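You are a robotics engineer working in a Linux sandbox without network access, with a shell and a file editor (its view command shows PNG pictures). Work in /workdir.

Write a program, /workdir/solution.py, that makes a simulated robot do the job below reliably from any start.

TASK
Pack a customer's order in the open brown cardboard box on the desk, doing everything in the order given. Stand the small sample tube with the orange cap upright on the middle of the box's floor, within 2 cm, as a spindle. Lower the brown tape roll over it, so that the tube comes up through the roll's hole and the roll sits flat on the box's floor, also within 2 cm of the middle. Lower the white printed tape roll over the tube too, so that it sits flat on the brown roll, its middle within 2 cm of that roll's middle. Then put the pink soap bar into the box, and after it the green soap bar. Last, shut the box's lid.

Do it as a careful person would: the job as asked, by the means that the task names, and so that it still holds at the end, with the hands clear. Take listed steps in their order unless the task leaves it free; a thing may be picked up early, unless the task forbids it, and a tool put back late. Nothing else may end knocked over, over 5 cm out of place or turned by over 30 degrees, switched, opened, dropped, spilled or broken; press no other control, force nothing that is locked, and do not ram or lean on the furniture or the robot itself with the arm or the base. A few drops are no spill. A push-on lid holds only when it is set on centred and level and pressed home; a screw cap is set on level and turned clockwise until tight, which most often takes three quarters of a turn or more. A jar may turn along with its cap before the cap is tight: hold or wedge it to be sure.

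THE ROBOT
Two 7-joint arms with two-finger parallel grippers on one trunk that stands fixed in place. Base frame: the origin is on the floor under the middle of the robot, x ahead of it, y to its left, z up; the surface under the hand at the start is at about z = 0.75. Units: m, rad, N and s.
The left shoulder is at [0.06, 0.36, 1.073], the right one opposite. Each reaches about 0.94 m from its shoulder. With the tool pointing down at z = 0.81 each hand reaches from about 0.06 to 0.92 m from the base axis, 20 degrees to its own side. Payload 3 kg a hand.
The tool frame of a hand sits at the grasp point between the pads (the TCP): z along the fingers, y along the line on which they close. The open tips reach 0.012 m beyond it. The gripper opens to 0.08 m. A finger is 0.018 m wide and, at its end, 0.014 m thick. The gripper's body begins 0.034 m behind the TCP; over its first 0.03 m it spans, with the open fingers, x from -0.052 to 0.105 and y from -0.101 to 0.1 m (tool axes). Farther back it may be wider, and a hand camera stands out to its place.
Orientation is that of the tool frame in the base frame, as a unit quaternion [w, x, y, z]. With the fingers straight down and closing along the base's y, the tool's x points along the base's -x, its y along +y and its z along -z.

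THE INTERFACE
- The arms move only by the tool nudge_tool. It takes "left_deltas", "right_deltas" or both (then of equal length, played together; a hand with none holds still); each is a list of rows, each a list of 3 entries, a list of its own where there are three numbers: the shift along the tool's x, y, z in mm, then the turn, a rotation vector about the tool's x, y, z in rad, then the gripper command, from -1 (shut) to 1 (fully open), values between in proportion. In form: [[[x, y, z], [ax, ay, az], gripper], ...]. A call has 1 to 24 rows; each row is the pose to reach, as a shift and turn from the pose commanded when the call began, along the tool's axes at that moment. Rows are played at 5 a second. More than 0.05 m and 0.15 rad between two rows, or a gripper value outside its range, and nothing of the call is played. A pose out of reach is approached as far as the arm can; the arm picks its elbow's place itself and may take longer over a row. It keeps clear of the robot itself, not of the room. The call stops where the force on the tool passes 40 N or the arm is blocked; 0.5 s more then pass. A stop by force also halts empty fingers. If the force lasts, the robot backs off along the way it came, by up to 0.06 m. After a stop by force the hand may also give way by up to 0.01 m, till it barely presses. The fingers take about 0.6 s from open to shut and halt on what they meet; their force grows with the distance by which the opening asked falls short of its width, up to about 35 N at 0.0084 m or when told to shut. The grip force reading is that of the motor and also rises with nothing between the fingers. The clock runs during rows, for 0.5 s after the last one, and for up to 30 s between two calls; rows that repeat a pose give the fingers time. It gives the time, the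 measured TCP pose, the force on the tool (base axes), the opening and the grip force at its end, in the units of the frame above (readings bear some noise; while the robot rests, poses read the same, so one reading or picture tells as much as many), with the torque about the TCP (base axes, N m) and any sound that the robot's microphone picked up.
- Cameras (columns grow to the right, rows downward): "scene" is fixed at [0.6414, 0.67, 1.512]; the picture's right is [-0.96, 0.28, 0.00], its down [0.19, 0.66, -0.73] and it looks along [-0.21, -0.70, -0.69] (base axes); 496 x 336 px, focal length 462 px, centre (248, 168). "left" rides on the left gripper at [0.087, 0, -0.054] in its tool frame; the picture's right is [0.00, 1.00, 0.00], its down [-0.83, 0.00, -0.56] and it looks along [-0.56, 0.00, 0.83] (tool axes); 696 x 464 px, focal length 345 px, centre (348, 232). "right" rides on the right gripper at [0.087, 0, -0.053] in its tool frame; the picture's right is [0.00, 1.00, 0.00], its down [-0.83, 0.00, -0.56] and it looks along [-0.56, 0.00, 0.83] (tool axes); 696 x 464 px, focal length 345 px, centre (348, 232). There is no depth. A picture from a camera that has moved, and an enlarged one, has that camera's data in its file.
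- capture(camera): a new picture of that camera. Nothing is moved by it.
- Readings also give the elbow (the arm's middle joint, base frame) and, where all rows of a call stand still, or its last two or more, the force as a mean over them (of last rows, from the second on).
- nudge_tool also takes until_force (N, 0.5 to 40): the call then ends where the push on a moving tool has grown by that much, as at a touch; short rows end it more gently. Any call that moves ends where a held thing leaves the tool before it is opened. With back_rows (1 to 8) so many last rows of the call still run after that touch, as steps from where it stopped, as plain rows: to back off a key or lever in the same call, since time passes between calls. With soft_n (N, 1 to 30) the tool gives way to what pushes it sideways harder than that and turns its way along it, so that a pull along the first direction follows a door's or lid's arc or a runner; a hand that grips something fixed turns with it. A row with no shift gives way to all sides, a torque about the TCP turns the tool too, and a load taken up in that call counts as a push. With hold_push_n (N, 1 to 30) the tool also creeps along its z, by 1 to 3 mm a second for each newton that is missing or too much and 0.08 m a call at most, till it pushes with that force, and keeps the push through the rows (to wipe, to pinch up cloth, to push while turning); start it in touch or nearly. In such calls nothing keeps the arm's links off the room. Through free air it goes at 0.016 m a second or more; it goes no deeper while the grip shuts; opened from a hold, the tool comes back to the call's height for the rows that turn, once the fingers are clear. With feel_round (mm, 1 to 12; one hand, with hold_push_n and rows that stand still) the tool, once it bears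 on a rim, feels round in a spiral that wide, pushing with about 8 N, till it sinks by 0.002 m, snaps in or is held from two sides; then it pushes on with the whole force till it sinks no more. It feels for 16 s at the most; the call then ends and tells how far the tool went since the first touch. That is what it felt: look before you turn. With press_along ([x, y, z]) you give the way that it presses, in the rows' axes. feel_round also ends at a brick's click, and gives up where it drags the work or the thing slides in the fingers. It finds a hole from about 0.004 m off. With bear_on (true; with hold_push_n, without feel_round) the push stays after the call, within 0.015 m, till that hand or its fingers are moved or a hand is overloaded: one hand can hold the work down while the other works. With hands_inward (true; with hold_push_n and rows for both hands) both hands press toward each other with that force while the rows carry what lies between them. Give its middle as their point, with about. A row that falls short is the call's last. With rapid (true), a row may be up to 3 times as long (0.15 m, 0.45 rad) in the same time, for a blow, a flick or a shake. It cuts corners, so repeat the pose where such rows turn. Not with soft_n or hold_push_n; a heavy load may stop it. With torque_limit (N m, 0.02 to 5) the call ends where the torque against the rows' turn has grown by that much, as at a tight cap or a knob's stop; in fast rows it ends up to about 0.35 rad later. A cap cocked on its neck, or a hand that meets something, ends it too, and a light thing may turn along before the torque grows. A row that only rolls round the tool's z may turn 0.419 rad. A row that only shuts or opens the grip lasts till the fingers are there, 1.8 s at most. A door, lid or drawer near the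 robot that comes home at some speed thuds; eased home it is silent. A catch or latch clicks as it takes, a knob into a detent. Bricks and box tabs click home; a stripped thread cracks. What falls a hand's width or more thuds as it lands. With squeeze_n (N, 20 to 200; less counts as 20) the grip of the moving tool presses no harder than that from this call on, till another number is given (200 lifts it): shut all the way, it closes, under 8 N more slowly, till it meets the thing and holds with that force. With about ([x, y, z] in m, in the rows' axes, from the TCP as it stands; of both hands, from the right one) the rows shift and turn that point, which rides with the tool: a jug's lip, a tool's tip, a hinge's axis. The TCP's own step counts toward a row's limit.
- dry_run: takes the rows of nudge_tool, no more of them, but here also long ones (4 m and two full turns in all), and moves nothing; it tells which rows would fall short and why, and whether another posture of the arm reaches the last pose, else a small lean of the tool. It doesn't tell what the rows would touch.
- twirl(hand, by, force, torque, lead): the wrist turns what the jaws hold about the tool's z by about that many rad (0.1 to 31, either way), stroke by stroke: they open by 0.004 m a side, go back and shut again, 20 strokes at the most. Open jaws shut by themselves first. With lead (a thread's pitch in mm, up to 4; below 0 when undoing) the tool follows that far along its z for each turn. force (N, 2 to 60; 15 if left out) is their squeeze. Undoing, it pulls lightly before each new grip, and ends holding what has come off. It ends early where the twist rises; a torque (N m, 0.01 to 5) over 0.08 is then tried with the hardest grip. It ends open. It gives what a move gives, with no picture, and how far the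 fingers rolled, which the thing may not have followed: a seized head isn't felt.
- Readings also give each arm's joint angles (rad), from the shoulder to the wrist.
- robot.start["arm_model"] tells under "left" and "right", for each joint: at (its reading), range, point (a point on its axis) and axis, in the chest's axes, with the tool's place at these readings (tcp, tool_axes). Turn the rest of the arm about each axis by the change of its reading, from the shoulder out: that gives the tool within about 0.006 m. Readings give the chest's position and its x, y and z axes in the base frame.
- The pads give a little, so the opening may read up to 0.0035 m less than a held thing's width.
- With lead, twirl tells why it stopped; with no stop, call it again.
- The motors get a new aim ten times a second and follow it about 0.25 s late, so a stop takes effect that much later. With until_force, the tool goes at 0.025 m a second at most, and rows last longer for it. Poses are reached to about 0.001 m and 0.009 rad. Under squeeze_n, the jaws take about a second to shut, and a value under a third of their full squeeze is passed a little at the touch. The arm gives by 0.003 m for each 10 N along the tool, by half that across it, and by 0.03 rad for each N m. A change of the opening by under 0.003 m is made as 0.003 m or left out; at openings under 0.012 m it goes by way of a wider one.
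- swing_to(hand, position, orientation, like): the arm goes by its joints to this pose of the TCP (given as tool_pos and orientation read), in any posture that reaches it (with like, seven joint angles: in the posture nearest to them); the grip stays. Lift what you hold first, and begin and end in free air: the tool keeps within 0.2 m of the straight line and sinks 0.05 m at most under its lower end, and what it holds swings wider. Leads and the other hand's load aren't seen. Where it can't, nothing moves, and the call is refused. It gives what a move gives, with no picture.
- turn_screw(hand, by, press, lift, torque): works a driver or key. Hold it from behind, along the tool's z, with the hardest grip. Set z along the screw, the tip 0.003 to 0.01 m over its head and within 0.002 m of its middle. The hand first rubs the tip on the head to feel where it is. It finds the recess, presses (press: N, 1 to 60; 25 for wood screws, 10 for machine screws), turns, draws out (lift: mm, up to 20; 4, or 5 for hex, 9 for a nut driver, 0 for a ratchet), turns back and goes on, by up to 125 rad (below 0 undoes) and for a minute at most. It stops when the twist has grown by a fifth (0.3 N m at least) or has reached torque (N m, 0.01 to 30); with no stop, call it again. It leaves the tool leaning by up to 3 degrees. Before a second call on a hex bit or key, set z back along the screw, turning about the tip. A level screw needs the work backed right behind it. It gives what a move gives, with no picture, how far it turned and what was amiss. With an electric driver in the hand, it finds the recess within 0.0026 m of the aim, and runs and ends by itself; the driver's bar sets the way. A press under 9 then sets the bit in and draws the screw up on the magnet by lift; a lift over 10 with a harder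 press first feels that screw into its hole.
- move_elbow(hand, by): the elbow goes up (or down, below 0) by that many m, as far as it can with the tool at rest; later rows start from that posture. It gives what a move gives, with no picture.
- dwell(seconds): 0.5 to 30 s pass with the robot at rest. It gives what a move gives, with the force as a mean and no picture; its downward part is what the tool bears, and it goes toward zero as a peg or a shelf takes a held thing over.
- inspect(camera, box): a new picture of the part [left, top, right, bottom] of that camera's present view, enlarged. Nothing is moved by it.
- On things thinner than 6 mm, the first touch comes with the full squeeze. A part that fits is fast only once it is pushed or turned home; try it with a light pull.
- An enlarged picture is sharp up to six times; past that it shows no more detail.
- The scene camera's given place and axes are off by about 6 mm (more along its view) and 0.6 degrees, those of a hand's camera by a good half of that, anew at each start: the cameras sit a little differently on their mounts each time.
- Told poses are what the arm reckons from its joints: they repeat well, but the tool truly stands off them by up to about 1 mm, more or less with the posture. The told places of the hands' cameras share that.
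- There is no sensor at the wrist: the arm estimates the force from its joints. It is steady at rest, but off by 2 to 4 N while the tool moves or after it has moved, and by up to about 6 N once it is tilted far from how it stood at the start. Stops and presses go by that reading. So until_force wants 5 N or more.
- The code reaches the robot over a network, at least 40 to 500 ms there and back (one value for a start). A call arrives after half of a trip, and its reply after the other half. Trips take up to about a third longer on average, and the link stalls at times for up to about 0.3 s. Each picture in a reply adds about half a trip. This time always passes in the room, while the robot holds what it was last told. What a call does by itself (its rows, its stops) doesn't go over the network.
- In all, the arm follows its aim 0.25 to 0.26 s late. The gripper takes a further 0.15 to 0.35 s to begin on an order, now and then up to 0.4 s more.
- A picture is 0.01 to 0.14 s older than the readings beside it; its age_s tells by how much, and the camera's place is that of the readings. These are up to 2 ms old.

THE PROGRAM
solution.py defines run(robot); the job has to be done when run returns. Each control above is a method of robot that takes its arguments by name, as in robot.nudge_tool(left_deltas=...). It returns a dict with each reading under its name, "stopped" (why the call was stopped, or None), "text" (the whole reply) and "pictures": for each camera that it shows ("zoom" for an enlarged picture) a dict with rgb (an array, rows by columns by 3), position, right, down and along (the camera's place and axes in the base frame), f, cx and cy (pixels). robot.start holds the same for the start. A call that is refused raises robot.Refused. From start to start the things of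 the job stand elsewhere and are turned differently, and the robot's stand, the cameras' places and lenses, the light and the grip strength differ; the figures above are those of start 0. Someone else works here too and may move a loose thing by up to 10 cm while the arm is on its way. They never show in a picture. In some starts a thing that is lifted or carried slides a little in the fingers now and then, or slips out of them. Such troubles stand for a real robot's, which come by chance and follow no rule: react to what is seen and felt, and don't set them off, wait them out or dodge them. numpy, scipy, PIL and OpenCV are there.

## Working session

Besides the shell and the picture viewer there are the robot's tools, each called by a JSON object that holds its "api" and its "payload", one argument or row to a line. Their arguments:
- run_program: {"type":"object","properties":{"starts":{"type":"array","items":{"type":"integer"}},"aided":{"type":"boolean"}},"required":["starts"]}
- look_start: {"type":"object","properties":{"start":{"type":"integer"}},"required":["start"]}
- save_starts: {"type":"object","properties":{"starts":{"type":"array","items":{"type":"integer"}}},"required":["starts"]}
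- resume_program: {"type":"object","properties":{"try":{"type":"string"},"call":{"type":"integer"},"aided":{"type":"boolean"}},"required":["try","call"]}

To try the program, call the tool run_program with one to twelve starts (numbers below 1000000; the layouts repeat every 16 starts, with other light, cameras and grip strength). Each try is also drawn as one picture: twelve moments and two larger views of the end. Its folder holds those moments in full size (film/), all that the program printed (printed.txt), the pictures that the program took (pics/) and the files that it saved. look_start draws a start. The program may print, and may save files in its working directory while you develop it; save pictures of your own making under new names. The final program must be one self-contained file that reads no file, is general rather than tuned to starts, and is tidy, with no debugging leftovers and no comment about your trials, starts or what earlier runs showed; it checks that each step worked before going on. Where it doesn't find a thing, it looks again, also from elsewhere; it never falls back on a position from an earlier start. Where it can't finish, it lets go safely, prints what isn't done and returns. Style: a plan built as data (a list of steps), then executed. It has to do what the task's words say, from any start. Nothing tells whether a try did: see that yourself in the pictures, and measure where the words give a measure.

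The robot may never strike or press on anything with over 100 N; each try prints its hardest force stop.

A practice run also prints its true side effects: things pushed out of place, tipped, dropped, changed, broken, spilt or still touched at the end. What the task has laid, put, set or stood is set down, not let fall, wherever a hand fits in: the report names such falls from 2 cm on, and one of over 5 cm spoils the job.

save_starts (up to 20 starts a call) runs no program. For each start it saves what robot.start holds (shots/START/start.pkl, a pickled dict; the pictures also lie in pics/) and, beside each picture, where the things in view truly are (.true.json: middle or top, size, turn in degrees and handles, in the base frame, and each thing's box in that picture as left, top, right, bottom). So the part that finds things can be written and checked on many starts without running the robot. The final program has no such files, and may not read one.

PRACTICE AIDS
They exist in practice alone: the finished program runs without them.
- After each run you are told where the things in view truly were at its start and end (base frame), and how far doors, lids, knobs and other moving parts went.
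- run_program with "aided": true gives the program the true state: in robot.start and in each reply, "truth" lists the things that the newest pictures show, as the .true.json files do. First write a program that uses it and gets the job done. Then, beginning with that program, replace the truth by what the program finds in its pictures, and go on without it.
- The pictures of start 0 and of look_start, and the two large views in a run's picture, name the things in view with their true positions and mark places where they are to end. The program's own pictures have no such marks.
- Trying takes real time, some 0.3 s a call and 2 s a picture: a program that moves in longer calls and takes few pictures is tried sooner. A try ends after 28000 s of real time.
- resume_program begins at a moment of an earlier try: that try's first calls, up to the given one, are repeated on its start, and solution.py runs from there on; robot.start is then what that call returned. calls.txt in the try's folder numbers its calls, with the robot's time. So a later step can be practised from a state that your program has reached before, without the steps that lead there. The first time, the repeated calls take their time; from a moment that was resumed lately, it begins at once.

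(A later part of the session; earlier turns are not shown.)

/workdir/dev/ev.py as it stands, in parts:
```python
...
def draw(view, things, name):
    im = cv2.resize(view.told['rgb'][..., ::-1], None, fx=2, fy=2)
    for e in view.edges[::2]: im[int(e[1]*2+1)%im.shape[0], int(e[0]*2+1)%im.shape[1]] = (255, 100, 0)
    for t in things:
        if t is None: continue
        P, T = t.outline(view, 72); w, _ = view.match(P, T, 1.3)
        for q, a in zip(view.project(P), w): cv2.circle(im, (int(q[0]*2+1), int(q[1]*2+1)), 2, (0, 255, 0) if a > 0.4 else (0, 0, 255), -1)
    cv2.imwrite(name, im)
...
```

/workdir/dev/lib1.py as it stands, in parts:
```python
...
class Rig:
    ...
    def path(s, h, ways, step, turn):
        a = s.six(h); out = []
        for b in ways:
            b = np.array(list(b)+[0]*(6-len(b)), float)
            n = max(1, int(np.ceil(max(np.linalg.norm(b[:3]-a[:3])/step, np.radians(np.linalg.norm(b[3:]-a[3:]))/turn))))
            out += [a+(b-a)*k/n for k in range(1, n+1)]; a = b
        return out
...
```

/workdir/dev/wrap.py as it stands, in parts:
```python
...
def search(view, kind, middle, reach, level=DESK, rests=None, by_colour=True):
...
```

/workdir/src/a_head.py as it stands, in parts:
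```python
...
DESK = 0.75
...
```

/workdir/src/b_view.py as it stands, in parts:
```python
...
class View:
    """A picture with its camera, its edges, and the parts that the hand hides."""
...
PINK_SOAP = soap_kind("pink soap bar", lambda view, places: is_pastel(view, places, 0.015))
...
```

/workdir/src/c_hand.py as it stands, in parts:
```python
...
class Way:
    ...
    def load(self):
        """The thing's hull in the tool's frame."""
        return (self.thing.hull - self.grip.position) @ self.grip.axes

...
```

{"api": "run_program", "payload": {
  "starts": [51,64,65,66,67,68,69,70],
  "aided": true
}}

```text
start 51: the program ran to its end; ended at 395 s after 216 calls; force stops 0; side effects: soap bar was dropped, not set down; unstamped soap bar was let fall 11 cm into its place; picture: runs/018_start51/film.png
truly, at the start (base frame, m): emulsion sample tube middle [0.623, 0.071, 0.788], turned -80.0 degrees; toner box top [0.313, -0.032, 0.754], turned 90.0 degrees; brown tape roll middle [0.508, -0.048, 0.774], turned 173.0 degrees; printed tape roll middle [0.516, 0.296, 0.774], turned -20.0 degrees; unstamped soap bar middle [0.722, 0.086, 0.762], turned 122.0 degrees; toner box middle [0.313, -0.032, 0.806], turned 90.0 degrees; unstamped soap bar middle [0.701, -0.094, 0.762], turned 179.0 degrees; toner box lid middle [0.182, -0.032, 0.94], turned to 120.0 degrees (shut 0.0, open 130.0)
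truly, at the end (base frame, m): toner box middle [0.313, -0.032, 0.806], turned 90.0 degrees; toner box lid middle [0.318, -0.031, 0.865], turned to -0.0 degrees (shut 0.0, open 130.0); large white wrapping sheet middle [0.622, 0.455, 0.75], its own corners [[0.766, 0.07, 0.75], [0.836, 0.806, 0.75], [0.478, 0.841, 0.751], [0.407, 0.104, 0.75]], 100% lying open
truly, parts that move: toner box lid turns from 0 (shut) to 130 (open) degrees: 120 at the start, -0 to 120.1 on the way, -0 at the end
Dropping the pink soap bar at row 9 of 20
Trouble with 'put the pink soap bar into the box': the pink soap bar slipped out of the fingers.
Dropping the green soap bar at row 11 of 16
Trouble with 'put the green soap bar into the box': the green soap bar slipped out of the fingers.
Trouble with 'put the green soap bar into the box': the green soap bar is not to be seen.
END done=6 t=394 cpu=52

start 64: the program ran to its end; ended at 351 s after 185 calls; force stops 0; side effects: none; picture: runs/018_start64/film.png
truly, at the start (base frame, m): emulsion sample tube middle [0.667, 0.027, 0.788], turned 167.0 degrees; brown tape roll middle [0.513, -0.053, 0.774], turned -69.0 degrees; printed tape roll middle [0.502, 0.195, 0.774], turned 122.0 degrees; unstamped soap bar middle [0.69, 0.119, 0.762], turned 119.0 degrees; toner box middle [0.288, -0.098, 0.806], turned 92.0 degrees; unstamped soap bar middle [0.71, -0.086, 0.762], turned 162.0 degrees; toner box lid middle [0.157, -0.102, 0.94], turned to 120.0 degrees (shut 0.0, open 130.0)
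truly, at the end (base frame, m): toner box middle [0.288, -0.098, 0.806], turned 92.0 degrees; toner box lid middle [0.293, -0.098, 0.865], turned to -0.0 degrees (shut 0.0, open 130.0); large white wrapping sheet middle [0.623, 0.455, 0.75], its own corners [[0.767, 0.07, 0.75], [0.836, 0.806, 0.75], [0.478, 0.84, 0.751], [0.409, 0.103, 0.75]], 100% lying open
truly, parts that move: toner box lid turns from 0 (shut) to 130 (open) degrees: 120 at the start, -0 to 120 on the way, -0 at the end
Dropping the pink soap bar at row 7 of 20
Trouble with 'put the pink soap bar into the box': the pink soap bar slipped out of the fingers.
Dropping the green soap bar at row 16 of 17
Trouble with 'put the green soap bar into the box': the green soap bar slipped out of the fingers.
END done=6 t=351 cpu=46

start 65: the program ran to its end; ended at 321 s after 181 calls; force stops 0; side effects: none; picture: runs/018_start65/film.png
truly, at the start (base frame, m): emulsion sample tube middle [0.486, 0.077, 0.788], turned -59.0 degrees; brown tape roll middle [0.527, -0.077, 0.774], turned 46.0 degrees; printed tape roll middle [0.523, 0.227, 0.774], turned -76.0 degrees; unstamped soap bar middle [0.675, 0.102, 0.762], turned -152.0 degrees; toner box middle [0.288, -0.098, 0.806], turned 92.0 degrees; unstamped soap bar middle [0.679, -0.086, 0.762], turned -2.0 degrees; toner box lid middle [0.157, -0.102, 0.94], turned to 120.0 degrees (shut 0.0, open 130.0)
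truly, at the end (base frame, m): toner box middle [0.288, -0.098, 0.806], turned 92.0 degrees; toner box lid middle [0.293, -0.098, 0.865], turned to -0.0 degrees (shut 0.0, open 130.0); large white wrapping sheet middle [0.622, 0.455, 0.75], its own corners [[0.766, 0.07, 0.75], [0.837, 0.806, 0.75], [0.478, 0.841, 0.751], [0.407, 0.104, 0.75]], 100% lying open
truly, parts that move: toner box lid turns from 0 (shut) to 130 (open) degrees: 120 at the start, -0 to 120.1 on the way, -0 at the end
Dropping the pink soap bar at row 13 of 14
Trouble with 'put the pink soap bar into the box': the pink soap bar slipped out of the fingers.
Dropping the green soap bar at row 2 of 20
Trouble with 'put the green soap bar into the box': the green soap bar slipped out of the fingers.
END done=6 t=320 cpu=45

start 66: the program ran to its end; ended at 403 s after 197 calls; force stops 0; side effects: soap bar was dropped, not set down; soap bar was dropped, not set down; unstamped soap bar was let fall 13 cm into its place; unstamped soap bar was let fall 14 cm into its place; picture: runs/018_start66/film.png
truly, at the start (base frame, m): emulsion sample tube middle [0.457, 0.075, 0.788], turned 124.0 degrees; toner box top [0.288, -0.098, 0.754], turned 92.0 degrees; brown tape roll middle [0.629, -0.08, 0.774], turned 2.0 degrees; printed tape roll middle [0.496, 0.195, 0.774], turned 176.0 degrees; unstamped soap bar middle [0.729, 0.145, 0.762], turned 2.0 degrees; toner box middle [0.288, -0.098, 0.806], turned 92.0 degrees; unstamped soap bar middle [0.745, -0.089, 0.762], turned 112.0 degrees; toner box lid middle [0.157, -0.102, 0.94], turned to 120.0 degrees (shut 0.0, open 130.0)
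truly, at the end (base frame, m): toner box middle [0.288, -0.099, 0.806], turned 92.0 degrees; toner box lid middle [0.293, -0.099, 0.865], turned to -0.0 degrees (shut 0.0, open 130.0); large white wrapping sheet middle [0.622, 0.455, 0.75], its own corners [[0.767, 0.07, 0.75], [0.836, 0.806, 0.75], [0.478, 0.84, 0.751], [0.408, 0.104, 0.75]], 100% lying open
truly, parts that move: toner box lid turns from 0 (shut) to 130 (open) degrees: 120 at the start, -0 to 120.2 on the way, -0 at the end; top desk pedestal drawer slides from 0 (shut) to 425 (open) mm: 0 at the start, 0 to 0 on the way, 0 at the end
Dropping the pink soap bar at row 14 of 20
Trouble with 'put the pink soap bar into the box': the pink soap bar slipped out of the fingers.
Trouble with 'put the pink soap bar into the box': the pink soap bar is not to be seen.
Dropping the green soap bar at row 16 of 17
Trouble with 'put the green soap bar into the box': the green soap bar slipped out of the fingers.
Trouble with 'put the green soap bar into the box': no hand can get at the green soap bar.
END done=6 t=403 cpu=53

start 67: the program ran to its end; ended at 433 s after 221 calls; force stops 0; side effects: none; picture: runs/018_start67/film.png
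truly, at the start (base frame, m): emulsion sample tube middle [0.623, 0.071, 0.788], turned -80.0 degrees; toner box top [0.313, -0.032, 0.754], turned 90.0 degrees; brown tape roll middle [0.508, -0.048, 0.774], turned 173.0 degrees; printed tape roll middle [0.516, 0.296, 0.774], turned -20.0 degrees; unstamped soap bar middle [0.722, 0.086, 0.762], turned 122.0 degrees; toner box middle [0.313, -0.032, 0.806], turned 90.0 degrees; unstamped soap bar middle [0.701, -0.094, 0.762], turned 179.0 degrees; toner box lid middle [0.182, -0.032, 0.94], turned to 120.0 degrees (shut 0.0, open 130.0)
truly, at the end (base frame, m): toner box middle [0.313, -0.032, 0.806], turned 90.0 degrees; unstamped soap bar middle [0.329, 0.063, 0.792], turned 179.0 degrees; toner box lid middle [0.318, -0.032, 0.865], turned to -0.0 degrees (shut 0.0, open 130.0); large white wrapping sheet middle [0.622, 0.455, 0.75], its own corners [[0.765, 0.07, 0.75], [0.836, 0.806, 0.75], [0.478, 0.841, 0.751], [0.407, 0.104, 0.75]], 100% lying open
truly, parts that move: toner box lid turns from 0 (shut) to 130 (open) degrees: 120 at the start, -0 to 120.1 on the way, -0 at the end
Trouble with 'put the pink soap bar into the box': the pink soap bar slipped out of the fingers.
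Dropping the pink soap bar at row 6 of 20
Trouble with 'put the pink soap bar into the box': the pink soap bar slipped out of the fingers.
Dropping the green soap bar at row 10 of 16
Trouble with 'put the green soap bar into the box': the green soap bar slipped out of the fingers.
END done=6 t=432 cpu=55

start 68: the program ran to its end; ended at 460 s after 245 calls; force stops 0; side effects: soap bar was dropped, not set down; unstamped soap bar was let fall 12 cm into its place; picture: runs/018_start68/film.png
truly, at the start (base frame, m): emulsion sample tube middle [0.559, 0.042, 0.788], turned 135.0 degrees; brown tape roll middle [0.535, -0.092, 0.774], turned 72.0 degrees; printed tape roll middle [0.533, 0.176, 0.774], turned -78.0 degrees; unstamped soap bar middle [0.731, 0.146, 0.762], turned 168.0 degrees; toner box middle [0.349, -0.142, 0.806], turned 93.0 degrees; unstamped soap bar middle [0.712, -0.11, 0.762], turned 73.0 degrees; toner box lid middle [0.218, -0.148, 0.94], turned to 120.0 degrees (shut 0.0, open 130.0)
truly, at the end (base frame, m): toner box middle [0.349, -0.142, 0.806], turned 93.0 degrees; toner box lid middle [0.354, -0.142, 0.865], turned to -0.0 degrees (shut 0.0, open 130.0); large white wrapping sheet middle [0.622, 0.455, 0.75], its own corners [[0.766, 0.069, 0.75], [0.837, 0.806, 0.75], [0.478, 0.84, 0.751], [0.407, 0.104, 0.75]], 100% lying open
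truly, parts that move: toner box lid turns from 0 (shut) to 130 (open) degrees: 120 at the start, -0 to 120.2 on the way, -0 at the end
Dropping the pink soap bar at row 12 of 20
Trouble with 'put the pink soap bar into the box': the pink soap bar slipped out of the fingers.
Trouble with 'put the pink soap bar into the box': the pink soap bar does not stay where it was seen.
Dropping the green soap bar at row 10 of 14
Trouble with 'put the green soap bar into the box': the green soap bar slipped out of the fingers.
Trouble with 'put the green soap bar into the box': no hand can get at the green soap bar.
END done=6 t=460 cpu=74

start 69: the program ran to its end; ended at 425 s after 241 calls; force stops 0; side effects: none; picture: runs/018_start69/film.png
truly, at the start (base frame, m): emulsion sample tube middle [0.469, -0.087, 0.788], turned -175.0 degrees; brown tape roll middle [0.58, -0.032, 0.774], turned 125.0 degrees; printed tape roll middle [0.51, 0.329, 0.774], turned -153.0 degrees; unstamped soap bar middle [0.726, 0.083, 0.762], turned 121.0 degrees; toner box middle [0.336, -0.139, 0.806], turned 93.0 degrees; unstamped soap bar middle [0.733, -0.032, 0.762], turned 46.0 degrees; toner box lid middle [0.205, -0.146, 0.94], turned to 120.0 degrees (shut 0.0, open 130.0)
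truly, at the end (base frame, m): emulsion sample tube middle [0.336, -0.14, 0.791], turned -175.0 degrees; brown tape roll middle [0.335, -0.139, 0.778], turned 97.0 degrees; printed tape roll middle [0.336, -0.14, 0.826], turned -140.0 degrees; unstamped soap bar middle [0.359, -0.236, 0.792], turned 93.0 degrees; toner box middle [0.336, -0.139, 0.806], turned 93.0 degrees; unstamped soap bar middle [0.348, -0.043, 0.792], turned -87.0 degrees; toner box lid middle [0.205, -0.146, 0.94], turned to 120.1 degrees (shut 0.0, open 130.0); large white wrapping sheet middle [0.622, 0.455, 0.75], its own corners [[0.765, 0.069, 0.75], [0.837, 0.806, 0.75], [0.478, 0.841, 0.751], [0.407, 0.104, 0.75]], 100% lying open
truly, parts that move: toner box lid turns from 0 (shut) to 130 (open) degrees: 120 at the start, 120 to 120.1 on the way, 120.1 at the end
Dropping the pink soap bar at row 10 of 20
Trouble with 'put the pink soap bar into the box': the pink soap bar slipped out of the fingers.
Dropping the green soap bar at row 7 of 20
Trouble with 'put the green soap bar into the box': the green soap bar slipped out of the fingers.
Trouble with 'shut the lid': no hand can get behind the lid.
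Trouble with 'shut the lid': no hand can get behind the lid.
Trouble with 'shut the lid': no hand can get behind the lid.
Trouble with 'shut the lid': no hand can get behind the lid.
Trouble with 'shut the lid': no hand can get behind the lid.
Trouble with 'shut the lid': no hand can get behind the lid.
Trouble with 'shut the lid': no hand can get behind the lid.
Trouble with 'shut the lid': no hand can get behind the lid.
Not done: shut the lid.
END done=5 t=425 cpu=75

start 70: the program ran to its end; ended at 406 s after 198 calls; force stops 0; side effects: none; picture: runs/018_start70/film.png
truly, at the start (base frame, m): emulsion sample tube middle [0.447, -0.019, 0.788], turned -106.0 degrees; brown tape roll middle [0.565, -0.033, 0.774], turned 30.0 degrees; printed tape roll middle [0.544, 0.261, 0.774], turned -14.0 degrees; unstamped soap bar middle [0.705, 0.079, 0.762], turned -93.0 degrees; toner box middle [0.288, -0.098, 0.806], turned 92.0 degrees; unstamped soap bar middle [0.707, -0.083, 0.762], turned 6.0 degrees; toner box lid middle [0.157, -0.102, 0.94], turned to 120.0 degrees (shut 0.0, open 130.0)
truly, at the end (base frame, m): toner box middle [0.289, -0.098, 0.806], turned 92.0 degrees; toner box lid middle [0.293, -0.098, 0.865], turned to -0.0 degrees (shut 0.0, open 130.0); large white wrapping sheet middle [0.625, 0.454, 0.75], its own corners [[0.775, 0.071, 0.75], [0.833, 0.808, 0.75], [0.474, 0.837, 0.751], [0.416, 0.099, 0.75]], 100% lying open
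truly, parts that move: toner box lid turns from 0 (shut) to 130 (open) degrees: 120 at the start, -0 to 120.1 on the way, -0 at the end
Dropping the pink soap bar at row 11 of 20
Trouble with 'put the pink soap bar into the box': the pink soap bar slipped out of the fingers.
Dropping the green soap bar at row 15 of 16
Trouble with 'put the green soap bar into the box': the green soap bar slipped out of the fingers.
END done=6 t=406 cpu=54
```

```bash
cd /workdir && grep -n "way\|Done\|Trouble\|elbow\|swing\|dry" runs/018_start69/log.txt | cut -c1-260 | tail -50; python3 - <<'EOF'
import pickle, numpy as np
A=pickle.load(open('/workdir/runs/018_start69/arm.pkl','rb'))
for a in A[-40::4]: print(a['t'], a['left_joint angles'], a['left_tool_pos'], a['right_joint angles'], a['right_tool_pos'])
EOF
```

```text
13:  [26] way tube left grip [ 0.468 -0.086  0.815] 3/15 -> [ 0.336 -0.139  0.819] 3/15 cpu 0.1
18:  [34] way tube left grip [ 0.468 -0.087  0.815] 3/15 -> [ 0.336 -0.139  0.819] 3/15 cpu 0.1
27:Done: stand the tube on the middle of the box's floor.
28:  [67] way brown left grip [ 0.58  -0.032  0.797] 33/15 -> [ 0.336 -0.139  0.801] 3/15 cpu 0.1
31:  [74] way brown left grip [ 0.58  -0.032  0.797] 33/15 -> [ 0.336 -0.139  0.801] 3/15 cpu 0.1
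42:Done: lower the brown tape roll over the tube.
43:  [113] way white left grip [0.509 0.331 0.797] -12/15 -> [ 0.336 -0.139  0.849] 3/15 cpu 0.1
46:  [120] way white left grip [0.51  0.329 0.797] -12/15 -> [ 0.336 -0.139  0.849] 3/15 cpu 0.1
57:Done: lower the white tape roll onto the brown one.
58:  [156] way pink  left grip [0.712 0.107 0.768] -60/-15 -> [0.547 0.144 0.814] -60/75 cpu 1.4
63:  [163] way pink  left grip [0.713 0.106 0.768] -59/-15 -> [0.547 0.144 0.814] -60/75 cpu 1.3
68:  [188] way pink  left grip [0.544 0.15  0.823] -60/0 -> [ 0.359 -0.236  0.827] 93/0 cpu 0.1
73:  [192] way pink  left grip [0.544 0.149 0.823] -62/0 -> [ 0.359 -0.236  0.827] 93/0 cpu 0.1
77:Trouble with 'put the pink soap bar into the box': the pink soap bar slipped out of the fingers.
81:  [215] way pink  left grip [0.476 0.004 0.823] -141/0 -> [ 0.359 -0.236  0.827] 93/0 cpu 0.8
84:  [218] way pink  left grip [0.476 0.004 0.823] -141/0 -> [ 0.359 -0.236  0.827] 93/0 cpu 0.1
90:    [249] move_elbow [0.674, 0.585, 0.501, 1.721, -0.347, 0.92, -3.337] [0.2192, 0.182, 1.2971] None
93:Done: put the pink soap bar into the box.
94:  [258] way green left grip [ 0.713 -0.049  0.768] 47/-15 -> [0.624 0.155 0.814] 60/75 cpu 1.5
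97:    [268] move_elbow [0.813, 1.002, -0.314, 1.159, -0.003, 0.983, 1.463] [0.29, 0.1529, 1.1772] None
98:  [268] way green left grip [ 0.716 -0.05   0.768] 46/-15 -> [0.624 0.155 0.814] 60/75 cpu 1.6
103:  [291] way green left grip [0.621 0.149 0.823] 60/0 -> [ 0.349 -0.041  0.827] -87/0 cpu 0.1
106:  [294] way green left grip [0.622 0.149 0.823] 60/0 -> [ 0.349 -0.041  0.827] -87/0 cpu 0.1
110:Trouble with 'put the green soap bar into the box': the green soap bar slipped out of the fingers.
113:  [317] way green left grip [0.505 0.053 0.823] -0/0 -> [ 0.349 -0.041  0.827] -87/0 cpu 0.9
116:  [321] way green left grip [0.505 0.053 0.823] -0/0 -> [ 0.349 -0.041  0.827] -87/0 cpu 0.1
123:Done: put the green soap bar into the box.
124:    dry: left hand would fall short: row 6 (row 6: the arm would meet the other arm; short by 0.054 m and 0.0 rad; another posture of the arm reaches the last pose)
125:Trouble with 'shut the lid': no hand can get behind the lid.
130:    dry: left hand would fall short: row 6 (row 6: the arm would meet the other arm; short by 0.054 m and 0.0 rad; another posture of the arm reaches the last pose)
131:Trouble with 'shut the lid': no hand can get behind the lid.
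136:    dry: left hand would fall short: row 6 (row 6: the arm would meet the other arm; short by 0.049 m and 0.0 rad; another posture of the arm reaches the last pose)
137:Trouble with 'shut the lid': no hand can get behind the lid.
142:    dry: left hand would fall short: row 6 (row 6: the arm would meet the other arm; short by 0.053 m and 0.0 rad; another posture of the arm reaches the last pose)
143:Trouble with 'shut the lid': no hand can get behind the lid.
148:    dry: left hand would fall short: row 6 (row 6: the arm would meet the other arm; short by 0.054 m and 0.0 rad; another posture of the arm reaches the last pose)
149:Trouble with 'shut the lid': no hand can get behind the lid.
154:    dry: left hand would fall short: row 6 (row 6: the arm would meet the other arm; short by 0.05 m and 0.0 rad; another posture of the arm reaches the last pose)
155:Trouble with 'shut the lid': no hand can get behind the lid.
160:    dry: left hand would fall short: row 6 (row 6: the arm would meet the other arm; short by 0.05 m and 0.0 rad; another posture of the arm reaches the last pose)
161:Trouble with 'shut the lid': no hand can get behind the lid.
166:    dry: left hand would fall short: row 6 (row 6: the arm would meet the other arm; short by 0.054 m and 0.0 rad; another posture of the arm reaches the last pose)
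167:Trouble with 'shut the lid': no hand can get behind the lid.
302.8 [0.456, 0.532, -0.094, 2.023, 0.073, 0.59, 1.367] [0.622, 0.1488, 0.8226] [-0.11, -0.602, -0.136, 2.449, -0.075, 1.29, -0.195] [0.4172, -0.46, 1.1463]
309.7 [0.457, 0.236, 0.178, 2.33, -0.086, 0.576, 0.4] [0.4785, 0.0496, 0.8786] [-0.11, -0.602, -0.136, 2.449, -0.075, 1.29, -0.195] [0.4172, -0.46, 1.1463]
317.2 [0.384, 0.325, 0.169, 1.899, 0.194, 1.339, 0.476] [0.4943, 0.049, 0.9608] [-0.11, -0.602, -0.136, 2.449, -0.075, 1.29, -0.195] [0.4172, -0.4599, 1.1463]
328.9 [0.487, 0.405, 0.11, 2.25, -0.098, 0.492, 0.672] [0.5044, 0.0532, 0.8237] [-0.11, -0.602, -0.136, 2.449, -0.075, 1.29, -0.195] [0.4172, -0.46, 1.1463]
343.0 [0.59, 0.288, 0.33, 2.416, -0.208, 0.461, -0.426] [0.3489, -0.0409, 0.8391] [-0.11, -0.602, -0.136, 2.449, -0.075, 1.29, -0.195] [0.4172, -0.46, 1.1463]
348.5 [0.539, 0.084, 0.401, 2.407, -0.042, 0.658, -0.538] [0.3492, -0.0411, 0.9208] [-0.11, -0.602, -0.136, 2.449, -0.075, 1.29, -0.195] [0.4173, -0.46, 1.1462]
364.6 [0.6, 0.335, 0.33, 1.754, 0.284, 1.349, 0.88] [0.3727, -0.1371, 1.0241] [-0.11, -0.602, -0.136, 2.449, -0.075, 1.29, -0.195] [0.4172, -0.4599, 1.1463]
380.1 [0.599, 0.34, 0.333, 1.749, 0.281, 1.351, 0.876] [0.3732, -0.1382, 1.0232] [-0.11, -0.602, -0.136, 2.449, -0.075, 1.29, -0.195] [0.4172, -0.4598, 1.1463]
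396.3 [0.595, 0.342, 0.335, 1.745, 0.283, 1.356, 0.878] [0.3734, -0.1375, 1.0238] [-0.11, -0.602, -0.136, 2.449, -0.075, 1.29, -0.195] [0.4171, -0.4603, 1.1463]
413.3 [0.592, 0.339, 0.339, 1.751, 0.284, 1.353, 0.878] [0.3729, -0.1373, 1.0242] [-0.11, -0.602, -0.136, 2.449, -0.075, 1.29, -0.195] [0.4171, -0.4601, 1.1463]
```

View /workdir/runs/018_start69/film.png

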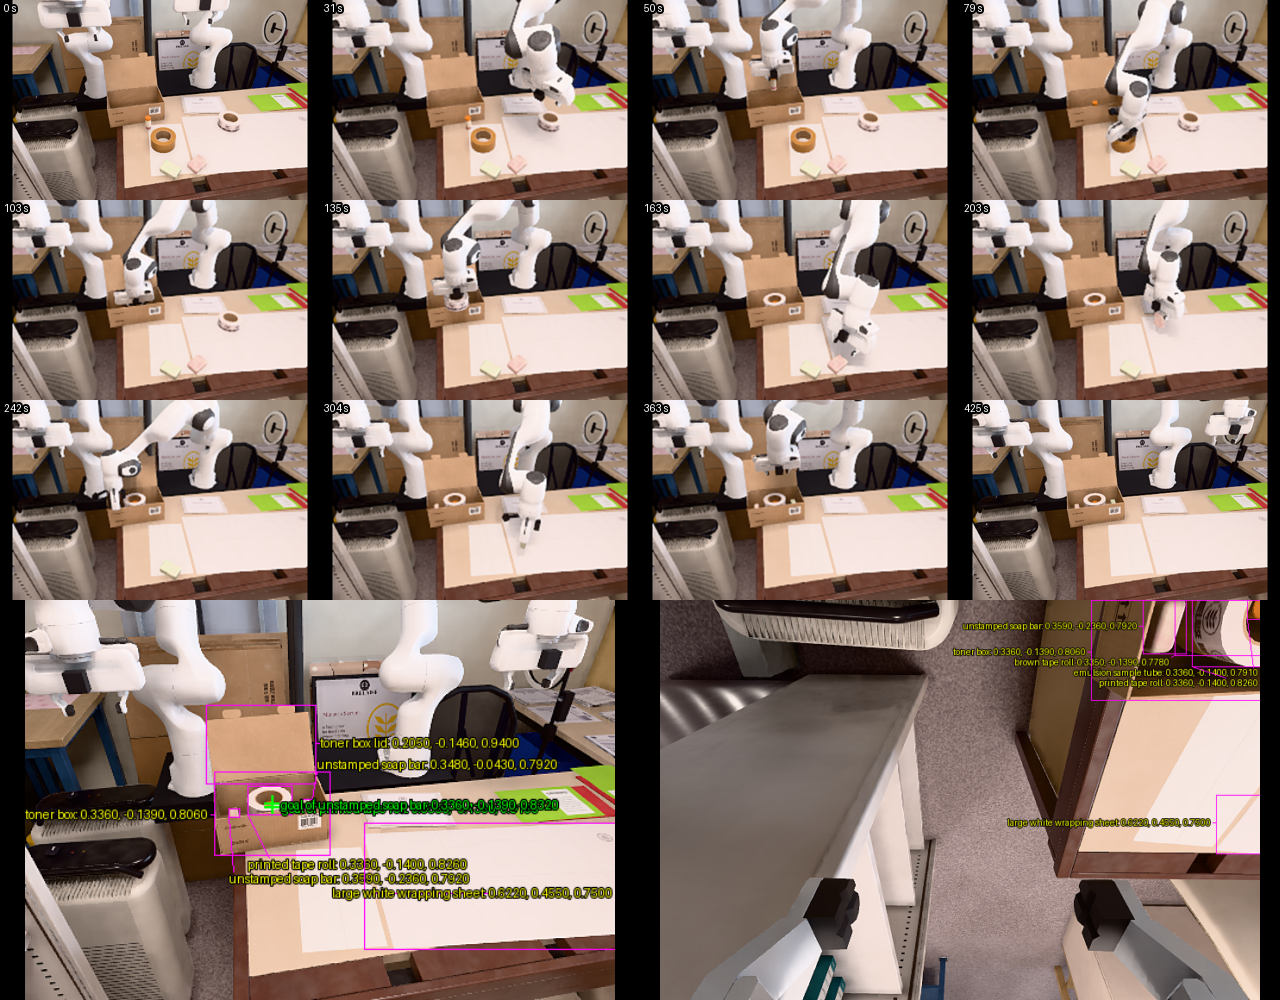

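```bash
cd /workdir && grep -h "dry:" runs/01[4-8]_*/log.txt | sed 's/short by.*rad//' | sort | uniq -c | sort -rn | head; grep -c "dry:" runs/01[4-8]_*/log.txt | grep -v ":0"; python3 - <<'EOF'
import pickle, numpy as np, glob
for f in sorted(glob.glob('/workdir/runs/01[468]_*/arm.pkl')):
    A=pickle.load(open(f,'rb'))
    for h,o in (('left','right'),('right','left')):
        L=[a for a in A if a[h+'_tool_pos'][0]<0.22 and a[h+'_tool_pos'][2]<1.05]
        if L: a=L[-1]; print(f.split('/')[-2], h, np.round(a[h+'_tool_pos'],2), np.round(a[h+'_joint angles'],2), 'other', np.round(a[o+'_joint angles'][:4],2), np.round(a[o+'_elbow'],2))
EOF
```

```text
      8     dry: left hand would fall short: row 6 (row 6: the arm would meet the other arm; ; another posture of the arm reaches the last pose)
runs/018_start69/log.txt:8
014_start36 left [ 0.16 -0.17  1.01] [ 2.79  0.94 -1.65  2.12  0.98  1.32 -2.33] other [-0.14 -0.6  -0.1   2.44] [-0.05 -0.35  1.38]
014_start37 left [ 0.14 -0.15  1.  ] [ 0.88 -0.02  0.54  2.27  0.01  0.89 -1.67] other [ 0.65 -0.82 -0.7   2.4 ] [-0.06 -0.52  1.33]
014_start39 left [ 0.12 -0.05  1.01] [-0.34  1.12  1.92  2.51 -1.03  1.39 -0.97] other [-0.08 -0.59 -0.16  2.43] [-0.05 -0.37  1.38]
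014_start40 left [ 0.09 -0.11  1.01] [-0.35  0.48  1.9   2.4  -0.55  0.99 -1.19] other [-2.28  0.95  2.34  2.38] [-0.04 -0.57  1.3 ]
014_start42 left [ 0.09 -0.1   1.01] [ 0.54 -0.27  0.95  2.43  0.28  0.9  -1.82] other [-0.04 -0.6  -0.19  2.44] [-0.05 -0.37  1.38]
014_start43 left [ 0.09 -0.1   1.01] [ 1.32 -0.17  0.18  2.44  0.04  0.87 -1.62] other [-2.27  0.98  2.33  2.38] [-0.04 -0.58  1.3 ]
016_start44 left [ 0.09 -0.1   1.  ] [ 0.99 -0.18  0.52  2.44  0.11  0.86 -1.67] other [-0.1  -0.59 -0.13  2.42] [-0.05 -0.36  1.38]
016_start45 left [ 0.09 -0.11  1.  ] [ 1.18 -0.16  0.34  2.43  0.07  0.86 -1.64] other [-0.03 -0.6  -0.2   2.43] [-0.05 -0.37  1.38]
016_start46 left [ 0.09 -0.11  1.  ] [ 0.95 -0.18  0.56  2.43  0.13  0.87 -1.69] other [-0.09 -0.59 -0.15  2.44] [-0.05 -0.36  1.38]
016_start47 left [ 0.09 -0.11  1.01] [ 0.85 -0.2   0.65  2.43  0.15  0.87 -1.7 ] other [-0.03 -0.6  -0.2   2.43] [-0.05 -0.37  1.38]
016_start48 left [ 0.09 -0.1   1.  ] [ 1.34 -0.16  0.17  2.44  0.03  0.86 -1.62] other [-0.07 -0.6  -0.17  2.43] [-0.05 -0.37  1.38]
016_start49 left [ 0.09 -0.11  1.  ] [ 1.09 -0.16  0.42  2.44  0.08  0.86 -1.65] other [-0.06 -0.6  -0.18  2.44] [-0.05 -0.37  1.38]
016_start50 left [ 0.09 -0.11  1.  ] [ 0.89 -0.19  0.62  2.43  0.14  0.87 -1.71] other [ 0.01 -0.61 -0.23  2.43] [-0.05 -0.38  1.38]
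016_start52 left [ 0.15 -0.15  1.  ] [ 0.91 -0.    0.49  2.26  0.    0.89 -1.7 ] other [-0.09 -0.58 -0.15  2.43] [-0.05 -0.36  1.38]
016_start53 left [ 0.13 -0.15  1.  ] [ 0.93 -0.01  0.5   2.27  0.    0.88 -1.66] other [-0.01 -0.6  -0.21  2.43] [-0.05 -0.38  1.38]
016_start54 left [ 0.09 -0.1   1.  ] [ 1.19 -0.16  0.32  2.44  0.06  0.86 -1.64] other [-0.09 -0.59 -0.15  2.43] [-0.05 -0.36  1.38]
016_start55 left [ 0.11 -0.05  1.  ] [ 1.31 -0.32  0.13  2.61  0.06  0.84 -1.78] other [ 0.27 -0.65 -0.43  2.42] [-0.06 -0.43  1.37]
018_start51 left [ 0.11 -0.03  1.  ] [ 1.09 -0.39  0.36  2.64  0.18  0.88 -1.83] other [-0.05 -0.6  -0.18  2.43] [-0.05 -0.37  1.38]
018_start64 left [ 0.08 -0.11  1.  ] [ 1.09 -0.16  0.43  2.44  0.08  0.85 -1.64] other [-0.06 -0.6  -0.17  2.43] [-0.05 -0.37  1.38]
018_start65 left [ 0.09 -0.11  1.  ] [ 0.8  -0.2   0.7   2.43  0.16  0.87 -1.72] other [-0.06 -0.59 -0.18  2.43] [-0.05 -0.37  1.38]
018_start66 left [ 0.09 -0.11  1.01] [ 1.01 -0.18  0.49  2.44  0.11  0.87 -1.68] other [-0.09 -0.6  -0.15  2.44] [-0.05 -0.36  1.38]
018_start67 right [ 0.11 -0.03  1.  ] [ 1.18 -0.62  0.26  2.84  0.19  0.91 -1.88] other [-0.8  -0.65  0.43  2.43] [-0.01  0.24  1.37]
018_start68 left [ 0.15 -0.15  1.  ] [ 0.76 -0.    0.64  2.26 -0.    0.88 -1.69] other [-0.03 -0.6  -0.2   2.43] [-0.05 -0.37  1.38]
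018_start70 left [ 0.08 -0.1   1.  ] [ 1.12 -0.17  0.4   2.44  0.09  0.86 -1.67] other [-0.01 -0.61 -0.21  2.43] [-0.05 -0.38  1.38]
```

```bash
cd /workdir && sed -n '/Dropping the pink/,/Done: put the green/p' runs/018_start68/log.txt | cut -c1-190 | head -120
```

```text
Dropping the pink soap bar at row 12 of 20
    [204] l [ 0.4285 -0.1291  0.9518] w=0.0797 F=[1.1, -0.4, 1.8]  ['heard: thud']
Trouble with 'put the pink soap bar into the box': the pink soap bar slipped out of the fingers.
    [206] l [ 0.4285 -0.1289  0.9519] w=0.0626 F=[1.0, -0.3, 1.8]  
    [212] move_elbow [0.873, 0.216, 0.054, 1.864, -0.01, 1.058, -2.915] [0.1519, 0.2442, 1.3641] None
    v18 pink  lyi r=0.070 s=0.17 [ 0.39 -0.09] yaw 89 err [-68.    1.6] z [0.75, 0.826] tilt 90
    v18 pink  upr r=0.250 s=0.68 [ 0.458 -0.092] yaw 164 err [0.1 0.2] z [0.75, 0.826] tilt 90
  [215] way pink  left grip [ 0.458 -0.092  0.82 ] 3/15 -> [0.632 0.161 0.82 ] 30/15 cpu 2.9
    v19 pink  upr r=0.008 s=0.30 [ 0.459 -0.092] yaw -17 err [ 0.9 -0.1] z [0.75, 0.826] tilt 90
    v20 pink  lyi r=0.070 s=0.21 [ 0.339 -0.099] yaw 54 err [-118.9   -6.8] z [0.75, 0.826] tilt 90
    v20 pink  upr r=0.250 s=0.52 [ 0.459 -0.092] yaw 163 err [0.8 0.4] z [0.75, 0.826] tilt 90
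  [228] way pink  left grip [ 0.459 -0.092  0.82 ] 3/15 -> [0.632 0.161 0.82 ] 30/15 cpu 2.7
    v21 pink  upr r=0.008 s=0.32 [ 0.459 -0.092] yaw 163 err [ 1.3 -0.2] z [0.75, 0.826] tilt 90
    v22 pink  lyi r=0.070 s=0.21 [ 0.34 -0.1 ] yaw 51 err [-117.7   -8.1] z [0.75, 0.826] tilt 90
    v22 pink  upr r=0.250 s=0.52 [ 0.459 -0.092] yaw -17 err [1.  0.2] z [0.75, 0.826] tilt 90
  [236] way pink  left grip [ 0.459 -0.092  0.82 ] 3/15 -> [0.632 0.161 0.82 ] 30/15 cpu 2.6
    v23 pink  upr r=0.008 s=0.31 [ 0.459 -0.092] yaw 163 err [ 1.2 -0.1] z [0.75, 0.826] tilt 90
    v24 pink  lyi r=0.070 s=0.21 [ 0.388 -0.187] yaw 10 err [-70.4 -94.8] z [0.75, 0.826] tilt 90
    v24 pink  upr r=0.250 s=0.55 [ 0.459 -0.092] yaw -17 err [0.8 0.3] z [0.75, 0.826] tilt 90
  [244] way pink  left grip [ 0.459 -0.092  0.82 ] 3/15 -> [0.632 0.161 0.82 ] 30/15 cpu 2.7
    v25 pink  upr r=0.008 s=0.32 [ 0.459 -0.092] yaw 163 err [ 1.1 -0.1] z [0.75, 0.826] tilt 90
    v26 pink  lyi r=0.070 s=0.21 [ 0.371 -0.187] yaw 4 err [-87.4 -95.3] z [0.75, 0.826] tilt 90
    v26 pink  upr r=0.250 s=0.54 [ 0.459 -0.092] yaw 163 err [ 0.6 -0. ] z [0.75, 0.826] tilt 90
  [252] way pink  left grip [ 0.459 -0.092  0.82 ] 3/15 -> [0.632 0.161 0.82 ] 30/15 cpu 2.5
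Trouble with 'put the pink soap bar into the box': the pink soap bar does not stay where it was seen.
    v27 box upr r=0.130 s=0.57 [ 0.35  -0.142] yaw 3 err [1.1 0.3] z [0.75, 0.863] tilt 0
    v28 box upr r=0.130 s=0.58 [ 0.35  -0.142] yaw 3 err [1.  0.2] z [0.75, 0.863] tilt 0
  [260] way pink  left grip [ 0.459 -0.092  0.82 ] 3/15 -> [0.632 0.161 0.82 ] 30/15 cpu 1.3
    v29 pink  upr r=0.008 s=0.31 [ 0.459 -0.092] yaw 163 err [ 1.1 -0.3] z [0.75, 0.826] tilt 90
    v30 pink  lyi r=0.070 s=0.19 [ 0.371 -0.187] yaw 2 err [-87. -95.] z [0.75, 0.826] tilt 90
    v30 pink  upr r=0.250 s=0.53 [ 0.459 -0.092] yaw 163 err [0.6 0.2] z [0.75, 0.826] tilt 90
  [268] way pink  left grip [ 0.459 -0.092  0.82 ] 3/15 -> [0.632 0.161 0.82 ] 30/15 cpu 2.5
    v31 pink  upr r=0.008 s=0.36 [ 0.459 -0.092] yaw 163 err [ 1.2 -0.2] z [0.75, 0.826] tilt 90
  [273] way pink  left grip [ 0.459 -0.092  0.82 ] 3/15 -> [0.632 0.161 0.82 ] 30/15 cpu 1.4
    [282] l [ 0.4592 -0.092   0.8199] w=0.057 F=[-1.8, -0.2, 0.8]  
    [283] l [ 0.4593 -0.092   0.82  ] w=0.057 F=[-2.2, 0.0, 0.3]  
    [293] l [0.6331 0.1603 0.8201] w=0.057 F=[0.3, 0.1, 0.1] stopped in row 6 (left hand): the force on th 
    [294] l [0.6326 0.1603 0.8202] w=0.0629 F=[0.2, 0.2, -0.7]  
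    [298] move_elbow [0.531, 0.478, -0.272, 1.822, 0.353, 1.072, 0.597] [0.258, 0.2699, 1.317] None
  [298] way pink  left grip [0.632 0.161 0.823] 30/0 -> [ 0.373 -0.239  0.827] 93/0 cpu 0.1
    v32 pink  upr r=0.008 s=0.84 [0.633 0.161] yaw 10 err [1.  0.6] z [0.75, 0.826] tilt 90
    v32 pink  upr r=0.110 s=0.84 [0.633 0.161] yaw 10 err [1.  0.6] z [0.75, 0.826] tilt 90
  [300] way pink  left grip [0.633 0.161 0.823] 10/0 -> [ 0.373 -0.239  0.827] 93/0 cpu 0.1
    v33 pink  upr r=0.008 s=0.76 [0.633 0.16 ] yaw 11 err [1.  0.2] z [0.75, 0.826] tilt 90
    v33 pink  upr r=0.110 s=0.76 [0.633 0.16 ] yaw 11 err [1.  0.2] z [0.75, 0.826] tilt 90
  [303] way pink  left grip [0.633 0.16  0.823] 11/0 -> [ 0.373 -0.239  0.827] 93/0 cpu 0.1
    [311] l [0.6325 0.1598 0.8233] w=0.0516 F=[0.7, -0.4, 1.0]  
    [312] l [0.6325 0.1598 0.8233] w=0.0516 F=[0.8, -0.3, 0.8]  
    v34 box upr r=0.110 s=0.53 [ 0.349 -0.141] yaw 3 err [0.4 0.6] z [0.75, 0.863] tilt 0
    [334] l [ 0.3727 -0.2389  0.8299] w=0.0626 F=[2.4, -2.7, 0.2]  
    [338] move_elbow [0.901, 0.557, 0.216, 1.689, -0.141, 0.909, -3.491] [0.1921, 0.1638, 1.2991] None
    v35 box upr r=0.130 s=0.52 [ 0.35  -0.142] yaw 3 err [0.9 0.1] z [0.75, 0.863] tilt 0
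    v35 pink  upr r=0.030 s=0.57 [ 0.374 -0.239] yaw 92 err [ 1.3 -0.3] z [0.754, 0.83] tilt 90
Done: put the pink soap bar into the box.
    [352] move_elbow [0.955, 0.36, -0.093, 1.689, 0.405, 1.412, 0.777] [0.1749, 0.211, 1.3401] None
  [352] way green left grip [ 0.722 -0.085  0.768] 73/42 -> [0.538 0.18  0.814] -150/-48 cpu 1.7
    v36 green lyi r=0.008 s=0.81 [ 0.713 -0.109] yaw 73 err [0.8 1.2] z [0.75, 0.774] tilt 0
    v36 green lyi r=0.110 s=0.81 [ 0.713 -0.109] yaw 73 err [0.8 1.2] z [0.75, 0.774] tilt 0
  [356] way green left grip [ 0.72  -0.084  0.768] 73/42 -> [0.538 0.18  0.814] -150/-48 cpu 1.5
    [366] l [ 0.7199 -0.084   0.7681] w=0.0521 F=[0.2, -0.5, 2.3]  
    [366] l [ 0.7199 -0.0839  0.7681] w=0.0521 F=[0.1, -0.5, 2.2]  
    [380] l [0.5386 0.1799 0.8154] w=0.0521 F=[-0.4, -0.5, -0.2] stopped in row 6 (left hand): the force on th 
    [381] l [0.5386 0.1798 0.8154] w=0.0629 F=[-0.5, -0.6, -0.8]  
  [384] way green left grip [0.533 0.177 0.823] -150/0 -> [ 0.363 -0.043  0.827] -87/0 cpu 0.1
    v37 green upr r=0.008 s=0.89 [0.533 0.177] yaw 30 err [-0.1 -0.3] z [0.75, 0.826] tilt 90
    v37 green upr r=0.110 s=0.89 [0.533 0.177] yaw 30 err [-0.1 -0.3] z [0.75, 0.826] tilt 90
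  [387] way green left grip [0.533 0.177 0.823] -150/0 -> [ 0.363 -0.043  0.827] -87/0 cpu 0.2
    [395] l [0.5331 0.1767 0.8233] w=0.0516 F=[-0.6, 0.9, 1.0]  
    [396] l [0.5331 0.1767 0.8233] w=0.0516 F=[-0.5, 0.9, 1.2]  
Dropping the green soap bar at row 10 of 14
Trouble with 'put the green soap bar into the box': the green soap bar slipped out of the fingers.
    [402] l [ 0.3627 -0.0435  0.971 ] w=0.0626 F=[-0.2, -0.2, -0.1]  
    v38 green lyi r=0.070 s=0.19 [ 0.36  -0.116] yaw 172 err [-32.5 -37. ] z [0.754, 0.806] tilt 90
    v38 green on  r=0.250 s=0.57 [ 0.394 -0.081] yaw 126 err [ 0.6 -1.6] z [0.754, 0.806] tilt 90
Trouble with 'put the green soap bar into the box': no hand can get at the green soap bar.
    [413] move_elbow [0.583, 0.202, 0.518, 2.121, -0.532, 1.187, -0.695] [0.1489, 0.2519, 1.368] None
    v39 box upr r=0.130 s=0.54 [ 0.35  -0.142] yaw 3 err [0.7 0.3] z [0.75, 0.863] tilt 0
    v39 green on  r=0.030 s=0.32 [ 0.394 -0.078] yaw 125 err [0.5 1.1] z [0.754, 0.806] tilt 90
Done: put the green soap bar into the box.
```

```bash
cd /workdir && cat > /tmp/v.py <<'EOF'
import sys; sys.path.insert(0,'/workdir/dev')
import ev; from ev import *
d=pickle.load(open('/workdir/runs/018_start68/v019.pkl','rb')); v=View(d['pic'],d['offset'],d['hidden'])
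t=search(v,PINK_SOAP,[0.458,-0.092],0.008,DESK,['upright'],by_colour=False); print(t.score)
draw(v,[t],'/tmp/z.png')
EOF
python3 /tmp/v.py
```

```text
0.2996359929220844
```

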